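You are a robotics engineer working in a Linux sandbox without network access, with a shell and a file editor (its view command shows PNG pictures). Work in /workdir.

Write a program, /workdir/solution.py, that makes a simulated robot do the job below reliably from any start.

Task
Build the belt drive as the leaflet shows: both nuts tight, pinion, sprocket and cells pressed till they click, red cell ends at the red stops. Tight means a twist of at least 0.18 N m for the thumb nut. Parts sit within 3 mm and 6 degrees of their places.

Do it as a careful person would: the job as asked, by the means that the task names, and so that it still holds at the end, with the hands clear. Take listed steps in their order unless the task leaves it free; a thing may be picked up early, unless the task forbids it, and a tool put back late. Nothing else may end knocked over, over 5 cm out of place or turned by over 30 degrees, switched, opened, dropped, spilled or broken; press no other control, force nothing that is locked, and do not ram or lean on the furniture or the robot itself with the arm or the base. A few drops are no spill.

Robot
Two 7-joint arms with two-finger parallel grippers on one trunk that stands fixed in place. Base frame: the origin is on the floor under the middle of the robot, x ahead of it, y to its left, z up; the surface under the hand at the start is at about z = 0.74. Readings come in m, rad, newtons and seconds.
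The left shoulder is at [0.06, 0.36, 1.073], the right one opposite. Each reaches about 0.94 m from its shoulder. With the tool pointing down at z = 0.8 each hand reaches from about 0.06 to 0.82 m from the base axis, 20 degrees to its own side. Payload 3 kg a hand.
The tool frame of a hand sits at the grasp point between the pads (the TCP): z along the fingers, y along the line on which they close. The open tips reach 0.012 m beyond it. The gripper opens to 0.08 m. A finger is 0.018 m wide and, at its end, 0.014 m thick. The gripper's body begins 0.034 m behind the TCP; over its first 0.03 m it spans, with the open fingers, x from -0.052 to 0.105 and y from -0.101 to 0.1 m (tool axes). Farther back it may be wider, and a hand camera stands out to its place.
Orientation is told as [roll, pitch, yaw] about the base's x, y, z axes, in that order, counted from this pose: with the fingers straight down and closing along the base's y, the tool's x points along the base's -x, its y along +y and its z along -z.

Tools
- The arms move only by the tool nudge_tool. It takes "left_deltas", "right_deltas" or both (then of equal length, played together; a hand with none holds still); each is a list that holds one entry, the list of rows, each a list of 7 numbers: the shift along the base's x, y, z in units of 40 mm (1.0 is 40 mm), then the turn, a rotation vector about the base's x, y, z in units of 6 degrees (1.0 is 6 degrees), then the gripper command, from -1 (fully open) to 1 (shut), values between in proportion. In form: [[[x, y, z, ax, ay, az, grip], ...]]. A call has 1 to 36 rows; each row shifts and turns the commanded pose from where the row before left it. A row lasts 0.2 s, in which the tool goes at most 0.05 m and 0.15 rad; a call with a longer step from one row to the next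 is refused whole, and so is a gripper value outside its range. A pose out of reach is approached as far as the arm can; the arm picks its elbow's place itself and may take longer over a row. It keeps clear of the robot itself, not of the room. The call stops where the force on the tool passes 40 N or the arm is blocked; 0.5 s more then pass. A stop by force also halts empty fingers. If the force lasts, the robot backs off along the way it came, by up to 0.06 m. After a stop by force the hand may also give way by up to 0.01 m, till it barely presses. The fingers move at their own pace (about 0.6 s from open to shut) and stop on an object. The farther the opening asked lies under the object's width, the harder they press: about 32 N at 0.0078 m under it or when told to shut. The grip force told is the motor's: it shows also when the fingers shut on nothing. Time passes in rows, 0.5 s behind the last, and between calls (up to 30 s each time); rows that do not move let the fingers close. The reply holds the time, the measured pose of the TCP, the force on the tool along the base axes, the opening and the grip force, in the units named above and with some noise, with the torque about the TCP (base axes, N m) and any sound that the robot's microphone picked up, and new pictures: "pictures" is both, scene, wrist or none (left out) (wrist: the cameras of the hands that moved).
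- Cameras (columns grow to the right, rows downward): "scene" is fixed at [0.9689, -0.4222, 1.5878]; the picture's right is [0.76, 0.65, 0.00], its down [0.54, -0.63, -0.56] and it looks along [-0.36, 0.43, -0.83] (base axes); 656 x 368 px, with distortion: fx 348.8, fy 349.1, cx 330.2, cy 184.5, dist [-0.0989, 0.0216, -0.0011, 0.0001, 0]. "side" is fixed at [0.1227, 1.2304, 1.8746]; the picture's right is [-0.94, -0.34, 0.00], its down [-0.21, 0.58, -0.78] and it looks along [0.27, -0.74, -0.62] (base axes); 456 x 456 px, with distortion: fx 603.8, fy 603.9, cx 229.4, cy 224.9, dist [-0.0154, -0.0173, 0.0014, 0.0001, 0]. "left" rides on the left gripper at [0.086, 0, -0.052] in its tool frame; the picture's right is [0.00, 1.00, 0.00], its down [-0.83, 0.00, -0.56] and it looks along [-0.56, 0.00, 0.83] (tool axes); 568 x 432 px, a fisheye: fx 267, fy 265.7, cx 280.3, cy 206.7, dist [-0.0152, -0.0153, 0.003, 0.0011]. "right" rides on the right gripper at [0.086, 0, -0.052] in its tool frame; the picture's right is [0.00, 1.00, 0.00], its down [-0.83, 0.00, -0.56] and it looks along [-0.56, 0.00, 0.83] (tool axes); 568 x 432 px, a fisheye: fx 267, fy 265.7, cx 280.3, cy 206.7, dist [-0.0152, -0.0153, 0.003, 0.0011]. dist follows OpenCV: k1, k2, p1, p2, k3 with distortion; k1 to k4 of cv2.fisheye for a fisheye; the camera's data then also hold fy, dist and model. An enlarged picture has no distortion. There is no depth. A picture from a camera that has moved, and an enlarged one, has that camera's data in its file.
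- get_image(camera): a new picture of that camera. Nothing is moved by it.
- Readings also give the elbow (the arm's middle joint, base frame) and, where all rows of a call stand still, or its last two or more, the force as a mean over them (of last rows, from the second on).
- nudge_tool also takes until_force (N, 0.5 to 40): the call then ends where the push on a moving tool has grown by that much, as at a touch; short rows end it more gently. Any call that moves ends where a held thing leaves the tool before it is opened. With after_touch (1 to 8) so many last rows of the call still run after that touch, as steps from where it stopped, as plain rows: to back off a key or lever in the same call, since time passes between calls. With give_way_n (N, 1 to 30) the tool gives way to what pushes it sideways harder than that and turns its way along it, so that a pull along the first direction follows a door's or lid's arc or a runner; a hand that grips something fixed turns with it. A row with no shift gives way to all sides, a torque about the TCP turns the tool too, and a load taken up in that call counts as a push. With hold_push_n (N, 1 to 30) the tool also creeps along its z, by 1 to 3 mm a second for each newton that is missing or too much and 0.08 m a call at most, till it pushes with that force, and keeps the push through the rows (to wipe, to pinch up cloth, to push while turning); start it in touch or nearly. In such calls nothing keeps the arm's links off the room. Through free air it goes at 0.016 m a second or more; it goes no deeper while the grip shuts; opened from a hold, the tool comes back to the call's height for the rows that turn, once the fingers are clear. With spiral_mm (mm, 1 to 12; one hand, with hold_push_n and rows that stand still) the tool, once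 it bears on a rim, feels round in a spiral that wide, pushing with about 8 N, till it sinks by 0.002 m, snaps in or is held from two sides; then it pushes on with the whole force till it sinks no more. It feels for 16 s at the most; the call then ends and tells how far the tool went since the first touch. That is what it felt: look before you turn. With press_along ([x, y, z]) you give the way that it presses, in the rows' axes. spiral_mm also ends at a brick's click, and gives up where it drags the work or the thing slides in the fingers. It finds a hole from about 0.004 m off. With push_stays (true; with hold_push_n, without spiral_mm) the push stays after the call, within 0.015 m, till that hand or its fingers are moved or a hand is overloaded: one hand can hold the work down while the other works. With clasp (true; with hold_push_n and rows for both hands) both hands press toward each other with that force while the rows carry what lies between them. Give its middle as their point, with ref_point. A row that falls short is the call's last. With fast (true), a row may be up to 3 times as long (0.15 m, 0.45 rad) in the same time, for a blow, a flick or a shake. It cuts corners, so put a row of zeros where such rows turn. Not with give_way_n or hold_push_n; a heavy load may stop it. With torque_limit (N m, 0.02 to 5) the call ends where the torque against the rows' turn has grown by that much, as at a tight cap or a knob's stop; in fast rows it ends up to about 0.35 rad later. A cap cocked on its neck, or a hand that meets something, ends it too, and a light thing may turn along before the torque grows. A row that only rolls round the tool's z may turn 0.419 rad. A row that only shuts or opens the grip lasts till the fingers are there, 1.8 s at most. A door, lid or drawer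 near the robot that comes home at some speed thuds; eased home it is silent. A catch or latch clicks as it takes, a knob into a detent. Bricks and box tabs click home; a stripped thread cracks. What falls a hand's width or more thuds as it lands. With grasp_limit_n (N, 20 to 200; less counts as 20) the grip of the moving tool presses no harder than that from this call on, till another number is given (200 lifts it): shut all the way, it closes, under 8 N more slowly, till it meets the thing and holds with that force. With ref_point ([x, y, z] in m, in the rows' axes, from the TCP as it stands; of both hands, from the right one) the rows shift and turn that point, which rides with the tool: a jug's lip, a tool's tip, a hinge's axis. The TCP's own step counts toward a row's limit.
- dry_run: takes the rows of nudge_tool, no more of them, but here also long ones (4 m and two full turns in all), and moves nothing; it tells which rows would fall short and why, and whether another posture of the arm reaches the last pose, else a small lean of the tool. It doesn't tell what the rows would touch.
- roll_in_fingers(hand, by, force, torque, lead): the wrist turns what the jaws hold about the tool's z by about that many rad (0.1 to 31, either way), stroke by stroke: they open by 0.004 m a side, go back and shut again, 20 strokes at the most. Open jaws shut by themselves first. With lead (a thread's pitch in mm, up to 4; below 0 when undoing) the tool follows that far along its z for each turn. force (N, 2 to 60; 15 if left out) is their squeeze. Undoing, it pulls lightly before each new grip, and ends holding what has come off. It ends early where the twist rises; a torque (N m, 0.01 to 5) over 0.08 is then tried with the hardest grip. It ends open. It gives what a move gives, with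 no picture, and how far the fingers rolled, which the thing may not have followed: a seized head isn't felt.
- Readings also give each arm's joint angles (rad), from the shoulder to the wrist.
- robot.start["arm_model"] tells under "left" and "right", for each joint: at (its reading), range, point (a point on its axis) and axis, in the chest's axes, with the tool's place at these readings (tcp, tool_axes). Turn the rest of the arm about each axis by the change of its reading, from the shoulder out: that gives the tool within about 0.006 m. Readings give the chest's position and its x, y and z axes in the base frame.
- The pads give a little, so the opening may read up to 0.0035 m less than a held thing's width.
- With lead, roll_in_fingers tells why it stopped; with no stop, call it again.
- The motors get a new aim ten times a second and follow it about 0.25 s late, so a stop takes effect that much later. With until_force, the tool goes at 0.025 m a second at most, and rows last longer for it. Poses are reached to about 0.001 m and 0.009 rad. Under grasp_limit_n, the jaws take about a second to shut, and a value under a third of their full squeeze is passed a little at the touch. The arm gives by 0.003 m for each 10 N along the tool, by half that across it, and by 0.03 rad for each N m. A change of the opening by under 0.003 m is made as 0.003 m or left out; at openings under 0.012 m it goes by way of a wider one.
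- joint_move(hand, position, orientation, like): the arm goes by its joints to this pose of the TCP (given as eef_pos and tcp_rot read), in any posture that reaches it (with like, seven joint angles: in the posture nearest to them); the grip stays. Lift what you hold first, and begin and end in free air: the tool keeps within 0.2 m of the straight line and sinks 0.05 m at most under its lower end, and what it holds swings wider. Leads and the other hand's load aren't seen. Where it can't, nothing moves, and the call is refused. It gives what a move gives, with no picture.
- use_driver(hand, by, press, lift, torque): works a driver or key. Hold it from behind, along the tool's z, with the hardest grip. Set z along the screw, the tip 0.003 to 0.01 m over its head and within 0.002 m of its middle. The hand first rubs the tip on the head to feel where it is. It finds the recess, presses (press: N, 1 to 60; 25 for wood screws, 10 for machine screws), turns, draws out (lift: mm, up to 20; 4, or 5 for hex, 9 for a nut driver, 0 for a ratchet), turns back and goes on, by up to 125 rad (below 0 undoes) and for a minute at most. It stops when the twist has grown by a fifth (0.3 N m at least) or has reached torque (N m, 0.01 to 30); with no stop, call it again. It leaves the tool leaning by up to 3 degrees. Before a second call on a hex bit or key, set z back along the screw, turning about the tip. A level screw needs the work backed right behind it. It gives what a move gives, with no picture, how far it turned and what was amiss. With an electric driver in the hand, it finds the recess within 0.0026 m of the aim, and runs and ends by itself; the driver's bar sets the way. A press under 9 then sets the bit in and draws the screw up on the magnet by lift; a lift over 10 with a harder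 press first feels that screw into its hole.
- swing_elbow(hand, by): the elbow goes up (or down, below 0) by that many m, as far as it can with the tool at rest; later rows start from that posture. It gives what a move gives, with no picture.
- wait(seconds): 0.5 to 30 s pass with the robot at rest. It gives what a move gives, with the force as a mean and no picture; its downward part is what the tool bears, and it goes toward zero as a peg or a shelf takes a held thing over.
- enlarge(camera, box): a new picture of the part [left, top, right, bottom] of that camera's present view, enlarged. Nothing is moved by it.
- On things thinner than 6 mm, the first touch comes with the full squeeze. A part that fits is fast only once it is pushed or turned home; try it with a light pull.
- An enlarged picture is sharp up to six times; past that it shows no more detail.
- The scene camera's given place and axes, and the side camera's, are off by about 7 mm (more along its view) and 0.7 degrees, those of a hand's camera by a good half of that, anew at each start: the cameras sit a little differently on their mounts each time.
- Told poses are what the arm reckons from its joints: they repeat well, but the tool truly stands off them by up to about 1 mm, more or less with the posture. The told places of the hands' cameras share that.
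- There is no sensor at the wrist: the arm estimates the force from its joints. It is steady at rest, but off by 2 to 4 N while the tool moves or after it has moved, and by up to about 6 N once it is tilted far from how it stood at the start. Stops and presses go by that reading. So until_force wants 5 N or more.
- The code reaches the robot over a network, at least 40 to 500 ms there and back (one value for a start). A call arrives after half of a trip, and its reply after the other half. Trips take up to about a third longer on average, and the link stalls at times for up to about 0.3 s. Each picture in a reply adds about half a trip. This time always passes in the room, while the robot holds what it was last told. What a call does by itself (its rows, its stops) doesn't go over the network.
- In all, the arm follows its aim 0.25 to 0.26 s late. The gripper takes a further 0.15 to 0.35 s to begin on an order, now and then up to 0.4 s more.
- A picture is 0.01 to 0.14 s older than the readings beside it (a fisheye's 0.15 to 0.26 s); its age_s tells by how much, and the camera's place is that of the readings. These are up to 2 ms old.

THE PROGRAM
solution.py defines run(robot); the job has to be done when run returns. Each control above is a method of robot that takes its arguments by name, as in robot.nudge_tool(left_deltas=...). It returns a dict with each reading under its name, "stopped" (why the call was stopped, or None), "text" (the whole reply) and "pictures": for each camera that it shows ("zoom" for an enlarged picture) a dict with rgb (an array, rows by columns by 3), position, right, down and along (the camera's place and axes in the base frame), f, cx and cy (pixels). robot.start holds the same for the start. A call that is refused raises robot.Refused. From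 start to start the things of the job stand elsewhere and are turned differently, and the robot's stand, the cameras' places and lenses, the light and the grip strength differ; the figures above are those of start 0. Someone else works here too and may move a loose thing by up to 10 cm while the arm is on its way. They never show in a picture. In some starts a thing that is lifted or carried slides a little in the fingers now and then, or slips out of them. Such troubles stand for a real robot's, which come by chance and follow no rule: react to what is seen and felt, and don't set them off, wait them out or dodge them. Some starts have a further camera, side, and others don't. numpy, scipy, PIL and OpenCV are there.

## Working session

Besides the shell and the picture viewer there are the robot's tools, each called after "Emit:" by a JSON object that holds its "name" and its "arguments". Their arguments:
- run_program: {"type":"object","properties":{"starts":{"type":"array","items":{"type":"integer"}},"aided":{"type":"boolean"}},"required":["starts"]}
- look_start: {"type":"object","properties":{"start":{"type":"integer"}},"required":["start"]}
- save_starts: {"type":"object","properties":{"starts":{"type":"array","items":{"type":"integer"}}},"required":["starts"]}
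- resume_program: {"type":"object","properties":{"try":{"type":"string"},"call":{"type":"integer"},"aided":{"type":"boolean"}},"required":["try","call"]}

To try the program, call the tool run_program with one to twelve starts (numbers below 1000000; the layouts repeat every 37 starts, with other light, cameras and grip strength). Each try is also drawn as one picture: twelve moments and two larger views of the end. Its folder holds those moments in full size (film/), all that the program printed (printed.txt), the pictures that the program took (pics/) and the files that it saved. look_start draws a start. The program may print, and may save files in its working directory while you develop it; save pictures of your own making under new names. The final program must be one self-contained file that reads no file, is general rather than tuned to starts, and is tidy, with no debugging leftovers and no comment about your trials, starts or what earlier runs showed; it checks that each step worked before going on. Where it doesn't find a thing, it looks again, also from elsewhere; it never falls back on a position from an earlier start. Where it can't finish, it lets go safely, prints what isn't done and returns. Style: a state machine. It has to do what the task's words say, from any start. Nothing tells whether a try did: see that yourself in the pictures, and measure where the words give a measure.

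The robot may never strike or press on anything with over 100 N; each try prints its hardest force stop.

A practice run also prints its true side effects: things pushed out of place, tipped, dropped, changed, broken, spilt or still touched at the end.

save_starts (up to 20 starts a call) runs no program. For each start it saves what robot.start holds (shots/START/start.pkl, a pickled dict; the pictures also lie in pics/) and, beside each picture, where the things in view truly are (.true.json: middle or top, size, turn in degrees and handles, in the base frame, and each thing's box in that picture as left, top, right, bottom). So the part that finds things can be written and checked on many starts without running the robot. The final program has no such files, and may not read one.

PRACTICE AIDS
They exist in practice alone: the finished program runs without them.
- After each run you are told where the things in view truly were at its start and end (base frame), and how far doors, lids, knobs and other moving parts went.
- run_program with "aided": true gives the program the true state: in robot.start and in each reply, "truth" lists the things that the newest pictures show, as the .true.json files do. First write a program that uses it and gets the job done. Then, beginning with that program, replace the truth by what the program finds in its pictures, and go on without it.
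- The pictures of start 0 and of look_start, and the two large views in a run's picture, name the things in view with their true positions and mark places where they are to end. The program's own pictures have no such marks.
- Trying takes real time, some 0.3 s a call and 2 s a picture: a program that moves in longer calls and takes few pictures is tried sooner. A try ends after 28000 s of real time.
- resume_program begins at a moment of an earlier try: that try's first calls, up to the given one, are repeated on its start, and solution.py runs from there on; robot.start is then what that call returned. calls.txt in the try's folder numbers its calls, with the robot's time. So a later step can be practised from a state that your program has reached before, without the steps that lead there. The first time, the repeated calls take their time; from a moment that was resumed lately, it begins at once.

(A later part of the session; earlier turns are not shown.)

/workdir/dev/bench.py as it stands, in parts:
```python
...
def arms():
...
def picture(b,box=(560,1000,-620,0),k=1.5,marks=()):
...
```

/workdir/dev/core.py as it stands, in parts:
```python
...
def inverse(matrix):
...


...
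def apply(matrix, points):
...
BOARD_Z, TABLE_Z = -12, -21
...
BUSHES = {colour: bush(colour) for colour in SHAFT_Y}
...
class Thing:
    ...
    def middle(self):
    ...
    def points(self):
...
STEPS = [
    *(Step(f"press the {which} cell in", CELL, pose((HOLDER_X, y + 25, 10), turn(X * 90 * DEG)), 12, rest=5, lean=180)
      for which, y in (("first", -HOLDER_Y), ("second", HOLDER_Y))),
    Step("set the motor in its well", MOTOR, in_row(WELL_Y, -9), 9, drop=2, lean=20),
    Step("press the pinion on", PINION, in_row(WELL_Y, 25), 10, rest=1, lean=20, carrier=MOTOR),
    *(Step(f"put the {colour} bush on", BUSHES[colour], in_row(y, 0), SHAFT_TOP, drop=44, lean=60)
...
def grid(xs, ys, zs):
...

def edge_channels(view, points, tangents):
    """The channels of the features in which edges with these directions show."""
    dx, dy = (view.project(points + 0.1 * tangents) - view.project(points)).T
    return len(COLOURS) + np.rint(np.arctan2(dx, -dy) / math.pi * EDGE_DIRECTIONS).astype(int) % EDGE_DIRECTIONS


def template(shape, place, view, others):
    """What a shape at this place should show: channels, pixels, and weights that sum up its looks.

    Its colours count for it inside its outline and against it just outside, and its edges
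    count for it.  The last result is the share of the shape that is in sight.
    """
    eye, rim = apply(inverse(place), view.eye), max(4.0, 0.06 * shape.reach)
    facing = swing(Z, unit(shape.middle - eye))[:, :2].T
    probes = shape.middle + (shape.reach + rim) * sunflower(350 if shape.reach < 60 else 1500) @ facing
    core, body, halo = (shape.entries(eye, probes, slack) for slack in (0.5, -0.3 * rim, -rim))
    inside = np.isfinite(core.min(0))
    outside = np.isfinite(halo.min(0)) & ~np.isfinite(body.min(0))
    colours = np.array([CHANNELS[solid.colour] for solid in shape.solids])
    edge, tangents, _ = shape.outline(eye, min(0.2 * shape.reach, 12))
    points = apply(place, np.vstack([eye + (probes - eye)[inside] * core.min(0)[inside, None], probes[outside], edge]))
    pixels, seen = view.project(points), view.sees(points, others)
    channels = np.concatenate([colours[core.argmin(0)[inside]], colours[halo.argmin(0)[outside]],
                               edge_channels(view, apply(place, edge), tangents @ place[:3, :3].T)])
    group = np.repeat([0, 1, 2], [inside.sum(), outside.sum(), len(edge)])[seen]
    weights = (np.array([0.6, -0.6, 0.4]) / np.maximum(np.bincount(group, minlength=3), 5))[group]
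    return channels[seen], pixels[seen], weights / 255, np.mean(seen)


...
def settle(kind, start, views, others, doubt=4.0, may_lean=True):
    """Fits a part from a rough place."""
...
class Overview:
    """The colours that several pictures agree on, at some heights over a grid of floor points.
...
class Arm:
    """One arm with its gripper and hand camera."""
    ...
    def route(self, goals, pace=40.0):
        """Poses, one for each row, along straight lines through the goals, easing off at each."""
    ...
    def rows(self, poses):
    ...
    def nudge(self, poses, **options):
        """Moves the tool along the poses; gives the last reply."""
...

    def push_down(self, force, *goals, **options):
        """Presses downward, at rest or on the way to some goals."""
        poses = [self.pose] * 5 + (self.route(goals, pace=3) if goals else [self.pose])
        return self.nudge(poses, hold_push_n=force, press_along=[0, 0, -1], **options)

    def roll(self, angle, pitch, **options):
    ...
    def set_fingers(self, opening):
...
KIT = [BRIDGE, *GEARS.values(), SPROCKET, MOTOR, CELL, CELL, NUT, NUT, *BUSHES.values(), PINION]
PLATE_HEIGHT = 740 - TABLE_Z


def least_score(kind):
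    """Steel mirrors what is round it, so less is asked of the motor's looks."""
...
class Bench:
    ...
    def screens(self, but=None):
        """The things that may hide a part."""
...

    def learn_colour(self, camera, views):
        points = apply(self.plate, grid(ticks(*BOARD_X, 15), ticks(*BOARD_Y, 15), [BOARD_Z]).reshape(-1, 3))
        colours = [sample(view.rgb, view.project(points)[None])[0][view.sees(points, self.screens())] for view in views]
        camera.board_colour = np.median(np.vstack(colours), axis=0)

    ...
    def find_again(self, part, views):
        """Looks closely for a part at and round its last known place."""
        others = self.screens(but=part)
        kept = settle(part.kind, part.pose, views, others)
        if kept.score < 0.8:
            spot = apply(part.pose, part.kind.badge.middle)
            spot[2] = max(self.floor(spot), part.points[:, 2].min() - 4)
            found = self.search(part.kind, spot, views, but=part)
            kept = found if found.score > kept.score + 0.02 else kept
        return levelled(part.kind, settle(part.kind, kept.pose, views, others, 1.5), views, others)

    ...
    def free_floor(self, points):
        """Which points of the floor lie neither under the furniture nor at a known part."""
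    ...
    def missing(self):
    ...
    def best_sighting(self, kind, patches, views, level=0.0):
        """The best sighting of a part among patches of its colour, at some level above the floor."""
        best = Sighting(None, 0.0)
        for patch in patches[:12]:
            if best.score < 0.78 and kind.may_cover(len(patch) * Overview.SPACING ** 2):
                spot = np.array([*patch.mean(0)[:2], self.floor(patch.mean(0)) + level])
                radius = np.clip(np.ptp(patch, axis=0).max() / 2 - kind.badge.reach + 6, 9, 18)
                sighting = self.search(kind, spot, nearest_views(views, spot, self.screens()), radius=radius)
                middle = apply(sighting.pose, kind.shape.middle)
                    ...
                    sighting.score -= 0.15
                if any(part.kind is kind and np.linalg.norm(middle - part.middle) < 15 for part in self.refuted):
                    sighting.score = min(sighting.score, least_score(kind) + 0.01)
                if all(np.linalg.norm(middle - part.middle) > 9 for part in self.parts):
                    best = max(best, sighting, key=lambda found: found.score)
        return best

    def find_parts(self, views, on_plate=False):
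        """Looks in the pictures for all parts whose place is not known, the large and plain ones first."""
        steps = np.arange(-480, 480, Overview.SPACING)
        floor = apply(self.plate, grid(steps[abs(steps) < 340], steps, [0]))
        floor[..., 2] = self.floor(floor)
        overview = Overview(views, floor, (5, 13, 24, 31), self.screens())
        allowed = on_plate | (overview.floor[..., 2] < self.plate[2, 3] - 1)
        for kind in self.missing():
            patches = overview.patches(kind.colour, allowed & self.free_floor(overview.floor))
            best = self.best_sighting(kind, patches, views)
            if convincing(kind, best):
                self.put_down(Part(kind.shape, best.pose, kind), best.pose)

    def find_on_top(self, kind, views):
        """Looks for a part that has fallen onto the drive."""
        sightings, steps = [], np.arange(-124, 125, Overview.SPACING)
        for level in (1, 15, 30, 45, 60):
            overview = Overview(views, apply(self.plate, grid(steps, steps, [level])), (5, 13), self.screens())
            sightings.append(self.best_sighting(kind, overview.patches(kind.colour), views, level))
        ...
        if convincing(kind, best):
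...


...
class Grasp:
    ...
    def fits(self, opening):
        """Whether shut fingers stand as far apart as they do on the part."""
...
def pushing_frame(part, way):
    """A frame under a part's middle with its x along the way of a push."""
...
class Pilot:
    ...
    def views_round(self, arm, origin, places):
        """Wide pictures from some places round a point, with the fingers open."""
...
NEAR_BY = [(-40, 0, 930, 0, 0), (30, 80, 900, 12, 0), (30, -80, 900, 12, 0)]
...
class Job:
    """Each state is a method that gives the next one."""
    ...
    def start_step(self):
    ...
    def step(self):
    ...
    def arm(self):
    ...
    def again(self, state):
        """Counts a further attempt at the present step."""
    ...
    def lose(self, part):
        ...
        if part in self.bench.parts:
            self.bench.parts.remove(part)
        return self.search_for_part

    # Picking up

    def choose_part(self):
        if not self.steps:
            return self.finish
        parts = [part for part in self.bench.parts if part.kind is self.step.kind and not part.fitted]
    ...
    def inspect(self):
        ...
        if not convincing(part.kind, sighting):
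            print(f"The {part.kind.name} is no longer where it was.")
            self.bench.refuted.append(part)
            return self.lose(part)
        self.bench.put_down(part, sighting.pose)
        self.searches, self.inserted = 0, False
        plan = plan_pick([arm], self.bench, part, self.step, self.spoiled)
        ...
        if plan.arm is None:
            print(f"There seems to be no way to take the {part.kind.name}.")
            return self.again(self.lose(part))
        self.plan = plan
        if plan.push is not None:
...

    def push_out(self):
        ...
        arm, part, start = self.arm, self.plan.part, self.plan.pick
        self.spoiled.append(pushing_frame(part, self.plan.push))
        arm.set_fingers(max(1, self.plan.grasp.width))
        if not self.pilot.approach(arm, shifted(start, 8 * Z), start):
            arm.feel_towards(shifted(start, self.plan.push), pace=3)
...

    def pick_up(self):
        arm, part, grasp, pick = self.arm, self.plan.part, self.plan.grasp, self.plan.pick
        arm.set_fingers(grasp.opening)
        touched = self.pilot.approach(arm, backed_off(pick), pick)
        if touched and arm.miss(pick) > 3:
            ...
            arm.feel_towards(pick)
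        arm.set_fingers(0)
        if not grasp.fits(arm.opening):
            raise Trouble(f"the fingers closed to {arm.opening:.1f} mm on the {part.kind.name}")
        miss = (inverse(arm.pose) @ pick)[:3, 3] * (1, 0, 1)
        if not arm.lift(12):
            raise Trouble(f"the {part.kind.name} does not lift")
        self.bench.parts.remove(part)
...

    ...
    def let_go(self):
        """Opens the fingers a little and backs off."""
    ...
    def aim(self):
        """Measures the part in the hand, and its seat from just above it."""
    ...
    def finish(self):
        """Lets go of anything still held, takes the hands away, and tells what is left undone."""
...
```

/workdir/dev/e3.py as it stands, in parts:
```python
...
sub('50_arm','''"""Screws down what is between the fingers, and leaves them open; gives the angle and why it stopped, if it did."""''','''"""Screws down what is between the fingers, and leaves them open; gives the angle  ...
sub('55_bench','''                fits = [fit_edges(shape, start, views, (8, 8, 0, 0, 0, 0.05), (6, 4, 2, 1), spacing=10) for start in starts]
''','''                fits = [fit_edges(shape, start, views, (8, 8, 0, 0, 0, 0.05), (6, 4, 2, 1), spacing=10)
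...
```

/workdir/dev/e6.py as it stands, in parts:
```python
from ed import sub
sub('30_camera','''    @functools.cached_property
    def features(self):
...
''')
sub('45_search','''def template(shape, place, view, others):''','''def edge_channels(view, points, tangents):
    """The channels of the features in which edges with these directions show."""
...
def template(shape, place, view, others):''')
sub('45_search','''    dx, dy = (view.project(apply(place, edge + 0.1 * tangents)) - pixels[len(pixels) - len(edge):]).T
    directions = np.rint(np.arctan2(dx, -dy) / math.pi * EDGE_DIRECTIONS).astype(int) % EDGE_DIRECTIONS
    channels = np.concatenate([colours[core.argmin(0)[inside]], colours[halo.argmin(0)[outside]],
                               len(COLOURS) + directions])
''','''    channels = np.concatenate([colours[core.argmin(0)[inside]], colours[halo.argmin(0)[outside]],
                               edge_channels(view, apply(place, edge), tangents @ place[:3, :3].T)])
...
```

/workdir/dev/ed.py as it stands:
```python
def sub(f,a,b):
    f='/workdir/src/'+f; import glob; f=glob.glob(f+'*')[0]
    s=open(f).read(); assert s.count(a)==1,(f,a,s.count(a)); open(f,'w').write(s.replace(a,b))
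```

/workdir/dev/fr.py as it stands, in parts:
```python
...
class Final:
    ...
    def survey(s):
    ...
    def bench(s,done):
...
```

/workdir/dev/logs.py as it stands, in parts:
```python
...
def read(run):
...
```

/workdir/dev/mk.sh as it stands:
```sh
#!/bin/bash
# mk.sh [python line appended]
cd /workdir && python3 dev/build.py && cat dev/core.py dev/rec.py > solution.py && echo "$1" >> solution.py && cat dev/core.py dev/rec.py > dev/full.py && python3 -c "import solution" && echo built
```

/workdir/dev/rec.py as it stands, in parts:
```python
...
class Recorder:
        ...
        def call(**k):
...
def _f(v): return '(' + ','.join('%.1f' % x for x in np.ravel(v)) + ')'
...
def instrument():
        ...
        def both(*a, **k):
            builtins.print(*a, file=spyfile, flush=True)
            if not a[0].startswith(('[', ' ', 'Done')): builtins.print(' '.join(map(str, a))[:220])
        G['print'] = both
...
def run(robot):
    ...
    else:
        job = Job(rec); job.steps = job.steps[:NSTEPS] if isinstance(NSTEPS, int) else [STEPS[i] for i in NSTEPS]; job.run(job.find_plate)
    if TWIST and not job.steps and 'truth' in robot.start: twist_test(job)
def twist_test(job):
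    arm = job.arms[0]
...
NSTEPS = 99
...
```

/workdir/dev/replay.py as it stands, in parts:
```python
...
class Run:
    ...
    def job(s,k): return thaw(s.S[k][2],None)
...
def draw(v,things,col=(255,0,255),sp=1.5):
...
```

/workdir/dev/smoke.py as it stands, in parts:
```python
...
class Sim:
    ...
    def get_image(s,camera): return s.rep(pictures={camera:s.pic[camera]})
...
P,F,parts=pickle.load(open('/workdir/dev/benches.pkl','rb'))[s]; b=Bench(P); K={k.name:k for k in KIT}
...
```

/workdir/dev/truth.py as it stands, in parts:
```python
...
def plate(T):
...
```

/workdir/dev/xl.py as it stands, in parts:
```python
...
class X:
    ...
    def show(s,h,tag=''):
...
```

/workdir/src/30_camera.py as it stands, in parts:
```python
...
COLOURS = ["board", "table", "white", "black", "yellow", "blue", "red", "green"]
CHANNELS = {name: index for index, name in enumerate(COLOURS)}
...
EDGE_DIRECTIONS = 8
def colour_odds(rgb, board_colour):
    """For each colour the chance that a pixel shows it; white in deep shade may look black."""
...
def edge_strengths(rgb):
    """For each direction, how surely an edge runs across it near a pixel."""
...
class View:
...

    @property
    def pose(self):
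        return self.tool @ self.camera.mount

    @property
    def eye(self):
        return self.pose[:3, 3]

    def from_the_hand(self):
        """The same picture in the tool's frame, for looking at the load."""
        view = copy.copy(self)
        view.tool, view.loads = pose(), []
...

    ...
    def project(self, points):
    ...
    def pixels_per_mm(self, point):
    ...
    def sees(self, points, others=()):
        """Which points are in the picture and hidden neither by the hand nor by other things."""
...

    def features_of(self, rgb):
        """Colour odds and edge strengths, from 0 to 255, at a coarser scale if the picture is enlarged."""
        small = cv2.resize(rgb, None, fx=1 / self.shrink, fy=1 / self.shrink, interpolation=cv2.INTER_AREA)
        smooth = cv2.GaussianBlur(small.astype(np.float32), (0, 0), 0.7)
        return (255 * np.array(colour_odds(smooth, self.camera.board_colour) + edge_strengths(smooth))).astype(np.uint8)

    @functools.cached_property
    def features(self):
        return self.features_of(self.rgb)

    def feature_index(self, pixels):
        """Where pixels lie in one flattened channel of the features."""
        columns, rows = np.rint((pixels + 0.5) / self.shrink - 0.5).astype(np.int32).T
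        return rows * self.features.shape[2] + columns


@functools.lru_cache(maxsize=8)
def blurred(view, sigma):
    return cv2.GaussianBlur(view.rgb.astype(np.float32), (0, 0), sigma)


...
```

View /workdir/pics/x.png

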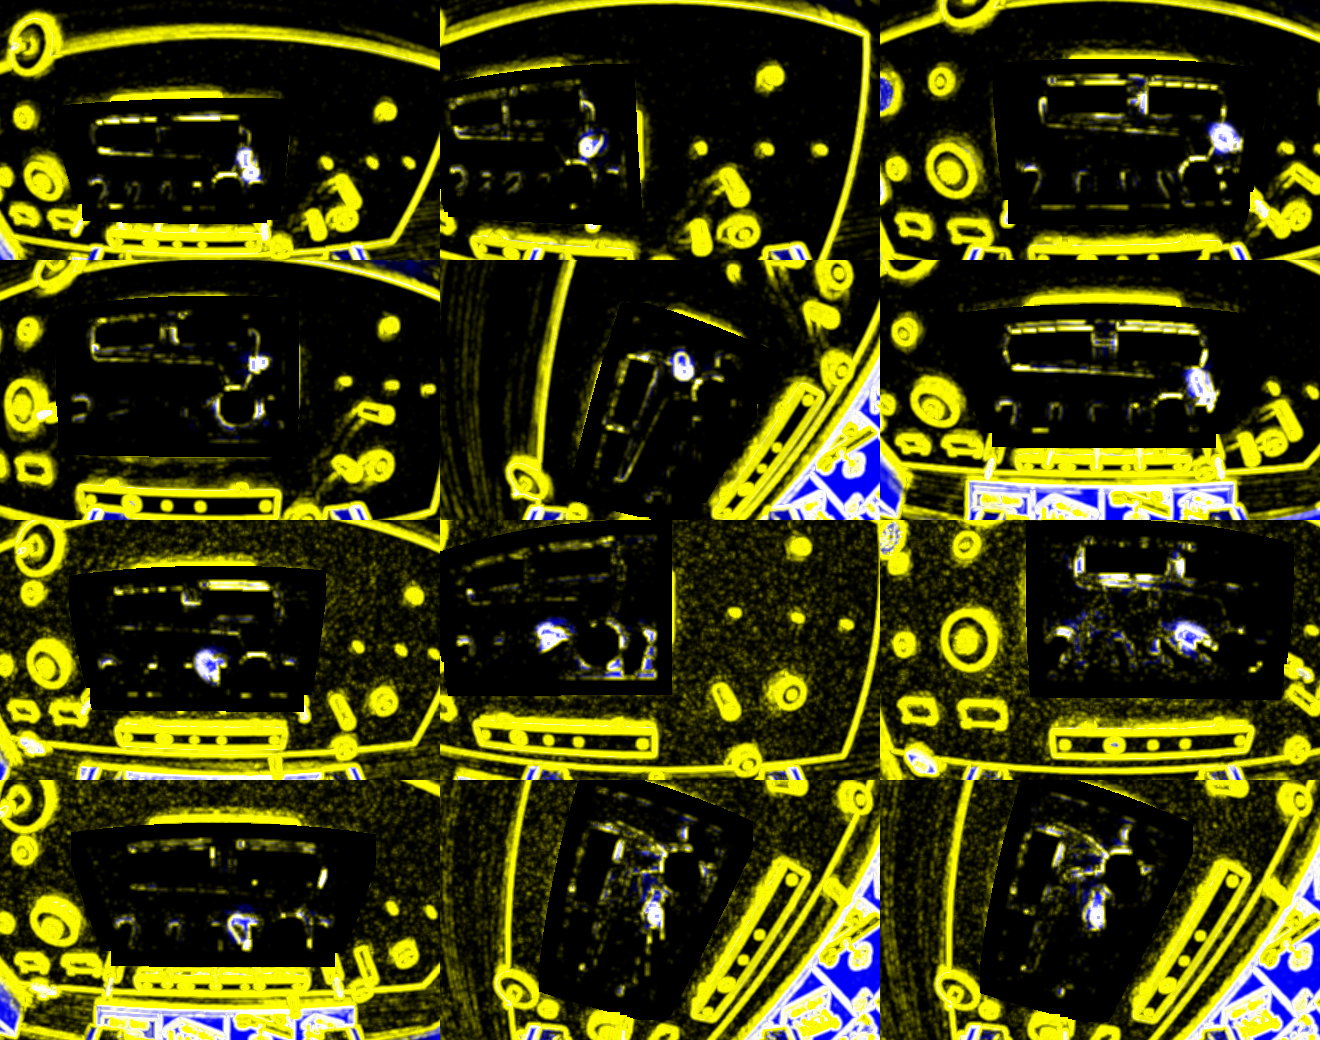

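```bash
cd /workdir/dev; cat > e7.py <<'EOF'
from ed import sub
# undo the two refactorings that are not needed
sub('30_camera','''    def features_of(self, rgb):
        """Colour odds and edge strengths, from 0 to 255, at a coarser scale if the picture is enlarged."""
        small = cv2.resize(rgb, None, fx=1 / self.shrink, fy=1 / self.shrink, interpolation=cv2.INTER_AREA)
        smooth = cv2.GaussianBlur(small.astype(np.float32), (0, 0), 0.7)
        return (255 * np.array(colour_odds(smooth, self.camera.board_colour) + edge_strengths(smooth))).astype(np.uint8)

    @functools.cached_property
    def features(self):
        return self.features_of(self.rgb)
''','''    @property
    def small(self):
        """The picture, at a coarser scale if it is enlarged."""
        return cv2.resize(self.rgb, None, fx=1 / self.shrink, fy=1 / self.shrink, interpolation=cv2.INTER_AREA)

    @functools.cached_property
    def features(self):
        """Colour odds and edge strengths of the small picture, from 0 to 255."""
        smooth = cv2.GaussianBlur(self.small.astype(np.float32), (0, 0), 0.7)
        return (255 * np.array(colour_odds(smooth, self.camera.board_colour) + edge_strengths(smooth))).astype(np.uint8)
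''')
sub('45_search','''def edge_channels(view, points, tangents):
    """The channels of the features in which edges with these directions show."""
    dx, dy = (view.project(points + 0.1 * tangents) - view.project(points)).T
    return len(COLOURS) + np.rint(np.arctan2(dx, -dy) / math.pi * EDGE_DIRECTIONS).astype(int) % EDGE_DIRECTIONS


''','')
sub('45_search','''    channels = np.concatenate([colours[core.argmin(0)[inside]], colours[halo.argmin(0)[outside]],
                               edge_channels(view, apply(place, edge), tangents @ place[:3, :3].T)])
''','''    dx, dy = (view.project(apply(place, edge + 0.1 * tangents)) - pixels[len(pixels) - len(edge):]).T
    directions = np.rint(np.arctan2(dx, -dy) / math.pi * EDGE_DIRECTIONS).astype(int) % EDGE_DIRECTIONS
    channels = np.concatenate([colours[core.argmin(0)[inside]], colours[halo.argmin(0)[outside]],
                               len(COLOURS) + directions])
''')
sub('30_camera','''@functools.lru_cache(maxsize=8)
def blurred''','''def against_white(view, points):
    """The view for finding white things on a white face, which is given by its points in sight, 1 mm apart.

    On that face only what stands out from its surroundings counts as white, thin dark lines aside.
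    """
    def square(side):
        return np.ones((2 * round(side * scale / 2) + 1,) * 2)

    def smooth(image, sigma):
        return cv2.GaussianBlur(image, (0, 0), sigma * scale)

    scale = np.median([view.pixels_per_mm(point) for point in points[::100]]) / view.shrink
    face = np.zeros(view.features.shape[1:], np.float32)
    face.flat[view.feature_index(view.project(points))] = 1
    inner = cv2.erode(cv2.dilate(face, square(2)), square(5.5))
    shade = np.log(cv2.morphologyEx(view.small.mean(2, dtype=np.float32), cv2.MORPH_CLOSE, square(3.5)) + 10)
    contrast = inner * (shade - smooth(shade * inner, 4) / (smooth(inner, 4) + 1e-6))
    edges = edge_strengths(np.dstack([160 * np.exp(contrast)] * 3))
    view, on_face = copy.copy(view), cv2.dilate(face, square(8)) > 0
    view.features = features = view.features.copy()
    white, black = features[CHANNELS["white"]], features[CHANNELS["black"]]
    white -= np.minimum(white, black) * (cv2.dilate(face, square(30)) > 0)
    white[on_face] = 255 * np.clip(smooth(abs(contrast), 1) / 0.06 - 0.3, 0, 1)[on_face]
    features[len(COLOURS):, on_face] = 255 * np.array(edges)[:, on_face]
    return view


@functools.lru_cache(maxsize=8)
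def blurred''')
sub('20_kit','''    @functools.cached_property
    def badge(self):''','''    @property
    def pale(self):
        return self.colour in ("white", "steel")

    @functools.cached_property
    def badge(self):''')
sub('55_bench','''    def learn_colour(self''','''    def against_the_plate(self, views, but=None):
        """The views, made fit for finding a pale part on the plate."""
        top = apply(self.plate, grid(np.arange(-59, 60), np.arange(-101, 102), [0.5]).reshape(-1, 3))
        in_sight = [top[view.sees(top, self.screens(but))] for view in views]
        return [against_white(view, points) if len(points) else view for view, points in zip(views, in_sight)]

    def learn_colour(self''')
sub('55_bench','''        others = self.screens(but=part)
        kept = settle(part.kind, part.pose, views, others)
''','''        others = self.screens(but=part)
        if part.kind.pale and self.floor(part.points).max() > self.plate[2, 3] - 1:
            views = self.against_the_plate(views, but=part)
        kept = settle(part.kind, part.pose, views, others)
''')
sub('55_bench','''                if any(part.kind is kind and np.linalg.norm(middle - part.middle) < 15 for part in self.refuted):
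                    sighting.score = min(sighting.score, least_score(kind) + 0.01)
''','''                doubts = sum(part.kind is kind and np.linalg.norm(middle - part.middle) < 15 for part in self.refuted)
                if doubts:
                    sighting.score = min(sighting.score, least_score(kind) + 0.01 * (MOST_DOUBTS - doubts))
''')
sub('55_bench','''PLATE_HEIGHT = 740 - TABLE_Z
''','''PLATE_HEIGHT = 740 - TABLE_Z
MOST_DOUBTS = 3  # A sighting that has come to nothing this often is not believed again.
''')
sub('55_bench','''        steps = np.arange(-480, 480, Overview.SPACING)
        floor = apply(self.plate, grid(steps[abs(steps) < 340], steps, [0]))
        floor[..., 2] = self.floor(floor)
        overview = Overview(views, floor, (5, 13, 24, 31), self.screens())
        allowed = on_plate | (overview.floor[..., 2] < self.plate[2, 3] - 1)
        for kind in self.missing():
            patches = overview.patches(kind.colour, allowed & self.free_floor(overview.floor))
            best = self.best_sighting(kind, patches, views)
''','''        @functools.cache
        def evidence(white_on_white):
            fit_views = self.against_the_plate(views) if white_on_white else views
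            return fit_views, Overview(fit_views, floor, (5, 13, 24, 31), self.screens())

        steps = np.arange(-480, 480, Overview.SPACING)
        floor = apply(self.plate, grid(steps[abs(steps) < 340], steps, [0]))
        floor[..., 2] = self.floor(floor)
        allowed = on_plate | (floor[:, :, 0, 2] < self.plate[2, 3] - 1)
        for kind in self.missing():
            fit_views, overview = evidence(on_plate and kind.pale)
            patches = overview.patches(kind.colour, allowed & self.free_floor(overview.floor))
            best = self.best_sighting(kind, patches, fit_views)
''')
sub('55_bench','''        sightings, steps = [], np.arange(-124, 125, Overview.SPACING)
''','''        sightings, steps = [], np.arange(-124, 125, Overview.SPACING)
        views = self.against_the_plate(views) if kind.pale else views
''')
sub('70_job','''            self.bench.parts.remove(part)
        return self.search_for_part
''','''            self.bench.parts.remove(part)
        return self.search_for_part

    def refute(self, part, reason):
        print(f"The {part.kind.name} {reason}.")
        self.bench.refuted.append(part)
        return self.again(self.lose(part))
''')
sub('70_job','''            print(f"The {part.kind.name} is no longer where it was.")
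            self.bench.refuted.append(part)
            return self.lose(part)
''','''            return self.refute(part, "is no longer where it was")
''')
sub('70_job','self.searches, self.inserted = 0, False','self.inserted = False')
sub('70_job','''            print(f"There seems to be no way to take the {part.kind.name}.")
            return self.again(self.lose(part))
''','''            return self.refute(part, "cannot be taken where it seems to be")
''')
sub('70_job','''        self.spoiled.append(pushing_frame(part, self.plan.push))
''','''        self.spoiled.append(pushing_frame(part, self.plan.push))
        self.searches = 0
''')
sub('70_job','''        arm.set_fingers(grasp.opening)
        touched''','''        self.searches = 0
        arm.set_fingers(grasp.opening)
        touched''')
sub('70_job','''        arm.set_fingers(0)
        if not grasp.fits(arm.opening):
''','''        arm.set_fingers(0)
        if arm.opening < 2:
            self.let_go()
            return self.refute(part, "was not between the fingers")
        if not grasp.fits(arm.opening):
''')
sub('50_arm','''    def push_down(self, force, *goals, **options):
        """Presses downward, at rest or on the way to some goals."""
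        poses = [self.pose] * 5 + (self.route(goals, pace=3) if goals else [self.pose])
        return self.nudge(poses, hold_push_n=force, press_along=[0, 0, -1], **options)
''','''    def push_down(self, force, **options):
        return self.nudge([self.pose] * 6, hold_push_n=force, press_along=[0, 0, -1], **options)
''')
EOF
python3 e7.py; cat smoke.py; cat >> rec.py <<'EOF'
DROP = 0
def inject(job, seed):
    """development only: lets each part fall once on its way, and goes on after a failed step"""
    rng = np.random.default_rng(seed); st = {'step': None}; nudge = Arm.nudge; aim = Job.aim; finish = Job.finish
    def truth(kind, arm):
        word = {'cell': 'cell', 'motor': 'can motor', 'pinion': 'pinion', 'bridge': 'bridge', 'thumb nut': 'nut', 'sprocket': 'sprocket'}.get(kind.name, kind.name)
        t = job.link.robot.get_image(camera='scene').get('truth') or []
        return ' '.join('%s t%s' % (_f(apply(inverse(job.bench.plate), 1e3 * np.array(x['centre']))), x.get('tilt', 0)) for x in t if word in x['name'] and 'holder' not in x['name'])
    @functools.wraps(aim)
    def new_aim(j):
        if st['step'] is not j.step:
            st.update(step=j.step, armed=j.step.kind.pale or rng.random() < DROP, plate=rng.random() < (0.8 if j.step.kind.pale else 0.5))
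        st['on'] = True
        try: return aim(j)
        finally: st['on'] = False
    def new_nudge(arm, poses, **options):
        if not (st.get('on') and st['armed'] and arm.load and not options): return nudge(arm, poses, **options)
        local = np.array([apply(inverse(job.bench.plate), p[:3, 3]) for p in poses[:36]])
        ok = np.arange(len(local)) >= 2
        if st['plate']: ok &= (abs(local[:, 0]) < 65) & (abs(local[:, 1]) < 105)
        if not ok.any() or rng.random() < (0.4 if st['plate'] else 0.1): return nudge(arm, poses, **options)
        k = rng.choice(np.flatnonzero(ok)); st['armed'] = False; rows = arm.rows(poses[:k + 2]); g = rows[-1][6]
        wide = 1 - 2 * min(80, arm.opening + 10) / 80; rows += [[0] * 6 + [wide]] * 2
        for r in rows[max(0, k - 2):]: r[6] = wide
        arm.link.call('nudge_tool', **{arm.name + '_deltas': [rows]})
        r = dict(arm.link.call('nudge_tool', **{arm.name + '_deltas': [[[0] * 6 + [g]]]})); r['stopped'] = 'INJ'
        print(' DROP', job.step.kind.name, 'from', _f(local[k]), 'w%.0f' % arm.opening, 'to', truth(job.step.kind, arm))
        return r
    @functools.wraps(finish)
    def new_finish(j):
        if not j.steps or not j.bench: return finish(j)
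        print('FAILED', j.step.title, truth(j.step.kind, j.arm)); i = STEPS.index(j.step); rest = j.steps[1:]; j.steps = j.steps[:1]; finish(j)
        gone = {2: [3], 4: [7], 5: [8], 6: [9, 13], 9: [13], 10: [11, 12]}.get(i, [])
        j.steps = [s for s in rest if STEPS.index(s) not in gone]; j.start_step()
        return j.choose_part if j.steps else None
    Job.aim, Arm.nudge, Job.finish = new_aim, new_nudge, new_finish
EOF
python3 - <<'EOF'
s=open('rec.py').read()
s=s.replace("[STEPS[i] for i in NSTEPS]; job.run(job.find_plate)","[STEPS[i] for i in NSTEPS]\n        if DROP: inject(job, int(np.asarray(job.arms[0].picture['rgb']).sum()))\n        job.run(job.find_plate)")
s=s.replace("if not a[0].startswith(('[', ' ', 'Done')): builtins","if not a[0].startswith(('[', ' ', 'Done') + ('Trouble', 'The ', 'Not done') * bool(DROP)): builtins")
open('rec.py','w').write(s)
EOF
cd ..; dev/mk.sh "DROP=0.7"; cd dev; python3 smoke.py 5 | tail -5
cat > t_x.py <<'EOF'
from fr import *
for run,ns in (('028_start234',(368,370,372)),('028_start234',(401,405,407,409,412,414,416,419,421,423,425,427,429,432)),('028_start253',(372,374,376)),('028_start253',(407,432,470))):
    f=Final(run); b=f.bench(4); kind=BUSHES['white']; b.parts=[p for p in b.parts if p.kind is not kind]; views=[f.view(n) for n in ns]
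    for fn in (lambda: b.find_parts(views,True),lambda: b.find_on_top(kind,views)):
        t=time.time(); fn(); p=[p for p in b.parts if p.kind is kind]; print(run,'%.0fs'%(time.time()-t),[F_(apply(inverse(b.plate),q.middle)) for q in p]); b.parts=[p for p in b.parts if p.kind is not kind]
EOF
python3 t_x.py
```

```text
import sys,os; os.makedirs('/tmp/smoke',exist_ok=True)
from logs import *
import full; from full import *
from full import _f
s=int(sys.argv[1]); L=read('018_start2') if len(sys.argv)<3 else read(sys.argv[2])
class Sim:
    Refused=KeyError
    def __init__(s):
        s.start=decoded(L[0][2]); s.r=dict(s.start); s.job=None; s.t=0; s.minclear=[]
        s.pic={h:decoded(next(r for n,k,r,*_ in L if n=='get_image' and k['camera']==h))['pictures'][h] for h in('left','right')}
        s.zoom=decoded(next(r for n,k,r,*_ in L if n=='enlarge'))['pictures']['zoom']
    def rep(s,**k): s.r['time_s']=s.t; return {**s.r,'stopped':None,'text':'','pictures':{},**k}
    def get_image(s,camera): return s.rep(pictures={camera:s.pic[camera]})
    def enlarge(s,camera,box): return s.rep(pictures={'zoom':s.zoom})
    def roll_in_fingers(s,hand,**k):
        s.r[hand+'_eef_pos']=np.array(s.r[hand+'_eef_pos'])-(0,0,.0055); return s.rep(text="fingers rolled: 40\nstopped: torque asked for")
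    def joint_move(s,**k): return s.rep()
    def wait(s,**k): s.t+=.5; return s.rep()
    def nudge_tool(s,**k):
        for h,a in zip(('left','right'),s.job.arms):
            if h+'_deltas' in k:
                rows=np.array(k[h+'_deltas'][0]); assert 1<=len(rows)<=36; s.t+=.2*len(rows)+.8
                for r in rows:
                    assert np.linalg.norm(r[:3])*40<=50 and np.linalg.norm(r[3:6])*6*DEG<=.15 and abs(r[6])<=1,r
                    s.r[h+'_eef_pos']=np.array(s.r[h+'_eef_pos'])+r[:3]*.04
                    s.r[h+'_tcp_rot']=(Rotation.from_rotvec(r[3:6]*6*DEG)*Rotation.from_euler('xyz',s.r[h+'_tcp_rot'])).as_euler('xyz')
                    T=pose(s.r[h+'_eef_pos']*1e3,Rotation.from_euler('xyz',s.r[h+'_tcp_rot']).as_matrix()@POINTING_DOWN); st,be,ro=a.posture(T)
                    if st>718 or abs(ro)>163*DEG: print('!!! reach',_f(T[:3,3]),int(st),int(ro/DEG))
                j=list(s.r[h+'_joint angles']); j[6]=ro+a.roll_middle; s.r[h+'_joint angles']=j
                s.r[h+'_width']=(1-r[6])*.04 if r[6]<1 else s.job.plan.grasp.width/1e3-.001
        return s.rep(text='heard: snap' if k.get('hold_push_n',0)>15 else '')
def fake(owner,name,f):
    real=owner[name] if isinstance(owner,dict) else getattr(owner,name)
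    def g(*a,**k):
        if not done.get(name): real(*a,**k); done[name]=1
        return f(*a,**k)
    owner.__setitem__(name,g) if isinstance(owner,dict) else setattr(owner,name,g)
done={}
Job.lose=lambda j,p:j.again(j.choose_part)
fake(Bench,'find_again',lambda b,p,v:Sighting(p.pose,.9)); fake(Bench,'find_on_seat',lambda b,st,seat,v:Sighting(seat,.9)); fake(Bench,'measure_seat',lambda b,st,v:b.plate@st.seat)
fake(vars(full),'find_in_hand',lambda k,e,*a:Sighting(e,.9))
os.chdir('/tmp/smoke'); sim=Sim(); rec=Recorder(sim); rec.put=lambda *a:0; instrument(); job=sim.job=Job(rec)
P,F,parts=pickle.load(open('/workdir/dev/benches.pkl','rb'))[s]; b=Bench(P); K={k.name:k for k in KIT}
b.furniture=[Thing(LEAFLET if l else BASKET,p) for l,p in F]; b.parts=[Part(K[n].shape,p,K[n]) for n,p in parts]; b.surveyed=True
for p in b.parts:
    if p.pose[2,2]>.99: p.pose=turned_about(p.middle,swing(p.pose[:3,2],Z))@p.pose
[b.put_down(p,p.pose) for p in b.parts]; job.bench=b; job.pilot=Pilot(job.arms,b); job.run(job.choose_part); print(sim.t,rec.n,time.process_time())
built
      seated? 0.90 (0.0,0.0,0.0) rot(0.0,0.0,0.0)
Done: press the sprocket on.
[583] choose_part t738
[583] finish t738
741.7999999999997 584 24.77346724
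028_start234 6s ['(210.0,-59.5,-8.4)']
028_start234 4s ['(-9.6,77.7,13.1)']
028_start234 11s ['(-9.6,77.2,13.2)']
028_start234 8s ['(-9.7,77.3,13.2)']
028_start253 5s ['(153.0,-250.2,10.6)']
028_start253 4s ['(18.4,15.5,14.2)']
028_start253 6s ['(17.8,15.8,14.2)']
028_start253 5s ['(17.7,15.8,14.2)']
```

```bash
cd /workdir/dev; cat > t_x.py <<'EOF'
from fr import *
ims=[]
for run,ns in (('028_start234',(368,370,372)),('028_start253',(372,374,376))):
    f=Final(run); b=f.bench(4); kind=BUSHES['white']; b.parts=[p for p in b.parts if p.kind is not kind]; views=[f.view(n) for n in ns]
    print(run,[(F_(apply(inverse(b.plate),t.pose[:3,3])),round(math.degrees(math.atan2(t.pose[1,0],t.pose[0,0])))) for t in b.furniture],[(p.kind.name,F_(apply(inverse(b.plate),p.middle))) for p in b.parts if p.kind.pale])
    real=b.search; out=[]
    def srch(k,spot,vs,**kw):
        s=real(k,spot,vs,**kw); print('   ',F_(apply(inverse(b.plate),spot)),'%.2f'%s.score,F_(apply(inverse(b.plate)@s.pose,kind.shape.middle)),F_(s.pose[:3,2]),[int(100*v.sees(apply(s.pose,k.shape.points),b.screens()).mean()) for v in vs]); out.append(s); return s
    b.search=srch; b.find_parts(views,True); s=max(out,key=lambda s:s.score)
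    ims.append(np.hstack([draw(v,[(kind.shape,s.pose),(b.furniture[0].shape,b.furniture[0].pose)],sp=4) for v in views]))
cv2.imwrite('/workdir/pics/x.png',np.vstack(ims))
EOF
python3 t_x.py
```

```text
028_start234 [('(201.5,-2.7,-16.3)', -1), ('(140.0,-495.6,-21.0)', 0)] [('white gear', '(42.7,-315.0,-3.1)'), ('motor', '(26.0,58.0,12.5)')]
    (-3.2,-383.3,-21.0) 0.41 (14.6,-372.4,-10.3) (-0.9,0.2,0.3) [60, 60, 0]
    (194.2,52.5,-21.0) 0.62 (209.3,44.6,-16.3) (0.0,1.0,-0.0) [29, 29, 35]
    (-9.7,75.4,0.0) 0.57 (-9.6,77.7,11.0) (0.0,0.0,1.0) [83, 83, 83]
    (198.9,-40.1,-21.0) 0.73 (210.0,-59.5,-8.4) (0.6,0.0,0.8) [37, 37, 0]
    (-0.2,-327.8,-12.0) 0.31 (6.3,-334.7,9.1) (0.5,0.8,0.4) [100, 100, 0]
    (-122.7,231.3,-21.0) 0.21 (-118.7,243.2,-18.0) (0.0,1.0,0.0) [25, 37, 25]
    (-123.5,302.4,-21.0) 0.28 (-121.2,293.9,6.6) (-0.0,0.6,0.8) [100, 100, 0]
    (-124.0,192.0,-21.0) 0.15 (-128.4,192.0,-9.1) (0.2,-0.8,0.6) [100, 100, 100]
    (188.0,-68.0,-21.0) 0.40 (200.4,-72.4,-11.0) (-0.7,-0.5,0.5) [67, 66, 0]
    (188.0,0.0,-21.0) 0.46 (200.1,12.9,-10.6) (-0.8,-0.2,0.6) [76, 76, 21]
028_start253 [('(217.1,7.8,-16.3)', 0), ('(122.6,-495.1,-21.0)', 0)] [('white gear', '(175.8,-285.3,-6.6)'), ('motor', '(26.0,58.0,12.5)')]
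    (17.3,13.6,0.0) 0.48 (17.4,14.8,12.4) (0.0,0.4,0.9) [93, 93, 93]
    (152.5,-244.1,-12.0) 0.52 (153.0,-250.2,10.6) (0.6,0.8,-0.1) [100, 100, 100]
    (216.0,-46.0,-21.0) 0.55 (221.6,-27.4,-14.9) (-0.5,-0.9,0.2) [46, 48, 0]
    (211.3,28.7,-21.0) 0.44 (221.6,37.8,-15.0) (-0.3,-0.9,0.1) [47, 47, 50]
    (16.0,-84.0,0.0) 0.21 (13.6,-82.6,10.0) (0.0,0.0,1.0) [83, 83, 83]
    (208.0,156.0,-21.0) 0.39 (216.2,164.9,-3.8) (0.6,-0.4,0.7) [94, 61, 29]
```

View /workdir/pics/x.png

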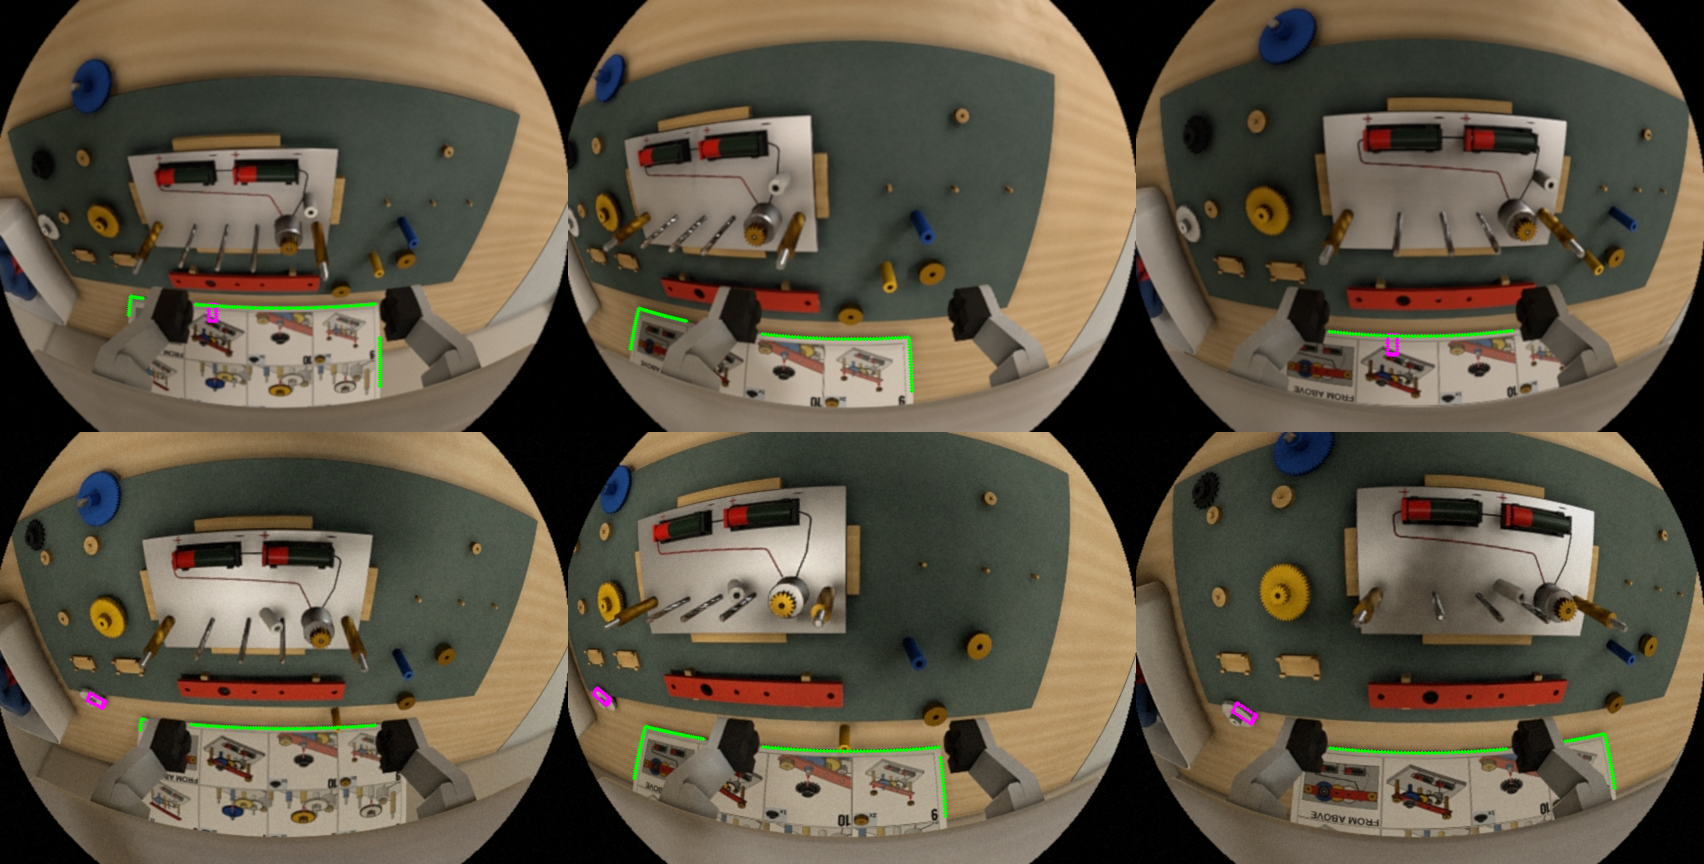

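```bash
cd /workdir/dev; cat > e8.py <<'EOF'
from ed import sub
sub('55_bench','''                if not level and not self.free_floor(apply(sighting.pose, kind.badge.middle[None])).all():
                    sighting.score -= 0.15
''','''                if not level:
                    sighting.score -= 0.55 * max(0, 0.7 - self.free_floor(apply(sighting.pose, kind.badge.points)).mean())
''')
sub('55_bench','''    def find_parts(self, views, on_plate=False):
        """Looks in the pictures for all parts whose place is not known, the large and plain ones first."""
''','''    def find_parts(self, views, on_plate=False, around=None):
        """Looks, everywhere or round a point, for all parts whose place is not known, the plain ones first."""
''')
sub('55_bench','''        for kind in self.missing():
            fit_views''','''        if around is not None:
            allowed &= np.linalg.norm(floor[:, :, 0, :2] - around[:2], axis=-1) < 190
        for kind in self.missing():
            fit_views''')
sub('70_job','''            self.bench.find_parts(self.pilot.views_round(self.arm, self.last_seen, NEAR_BY), on_plate=True)
''','''            views = self.pilot.views_round(self.arm, self.last_seen, NEAR_BY)
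            self.bench.find_parts(views, on_plate=True, around=self.last_seen)
''')
EOF
python3 e8.py; cd ..; dev/mk.sh "DROP=0.7"; cd dev; cat resurvey.py | head -30; cat > t_x.py <<'EOF'
from fr import *
for run,ns,P in (('028_start234',(368,370,372),(638,147)),('028_start253',(372,374,376),(684,70))):
    f=Final(run); b=f.bench(4); kind=BUSHES['white']; b.parts=[p for p in b.parts if p.kind is not kind]; views=[f.view(n) for n in ns]
    b.find_parts(views,True,np.array(P,float)); print([F_(apply(inverse(b.plate),q.middle)) for q in b.parts if q.kind is kind])
    n=len(f.parts); f.survey(); print(n,len(f.parts))
EOF
python3 t_x.py; python3 smoke.py 21 | tail -2
```

```text
built
# redo the surveys of recorded runs offline; store in /tmp/bench_LAYOUT.pkl
from replay import *
NAME={'motor':'can motor','pinion':'motor pinion','bridge':'gear bridge','sprocket':'chain sprocket'}
def resurvey(n,parts=True):
    R=Run(n); k=R.where('survey')[-1]; j,V=R.views(k); b=j.bench; plates=[]; W={}
    for a in j.arms:
        W[a]=[v for v in V if v.arm is a and v.fisheye is not None]
        f=calibrate(a.camera,b.plate,[v for v in V if v.arm is a and v.fisheye is None]); b.plate=f.pose; b.learn_colour(a.camera,W[a]); plates.append(f.pose)
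    d=inverse(plates[0])@plates[1]; b.plate=plates[0]@pose(d[:3,3]/2,turn(rotation_vector(d[:3,:3])/2))
    b.find_furniture([v for a in j.arms for v in W[a][1:3]]); V=[v for a in j.arms for v in W[a]]
    if parts: b.find_parts(V)
    return R,j,b,V,d
if __name__=='__main__':
  for n in sys.argv[1:]:
    n=n.split('/')[-1]; s=int(n.split('start')[1])
    R,j,b,V,d=resurvey(n); T={}
    pickle.dump((b.plate,[(t.shape is LEAFLET,t.pose) for t in b.furniture],[(p.kind.name,p.pose) for p in b.parts]),open('/tmp/bench_%d.pkl'%(s%37),'wb'))
    for x in R.L[:49]:
        for t in x[2].get('truth') or []: T[(t['name'],tuple(np.round(t['centre'],2)))]=t
    bad=[]
    for p in b.parts if T else []:
        c=[(np.linalg.norm(np.array(t['centre'])*1e3-p.middle),t) for t in T.values() if t['name']==NAME.get(p.kind.name,p.kind.name)]
        e,t=min(c,key=lambda x:x[0])
        if e>3.5: bad.append('%s %.0f (tilt %.0f/%s)'%(p.kind.name,e,T_(p.pose),t.get('tilt')))
    print(n,s%37,'d',F_(d[:2,3]),'missing',[k.name for k in b.missing()],bad,[F_((inverse(b.plate)@t.pose)[:2,3]) for t in b.furniture],flush=True)
['(-9.6,77.7,13.0)']
14 14
[]
14 14
[559] finish t725
728.3999999999999 560 33.572732378
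```

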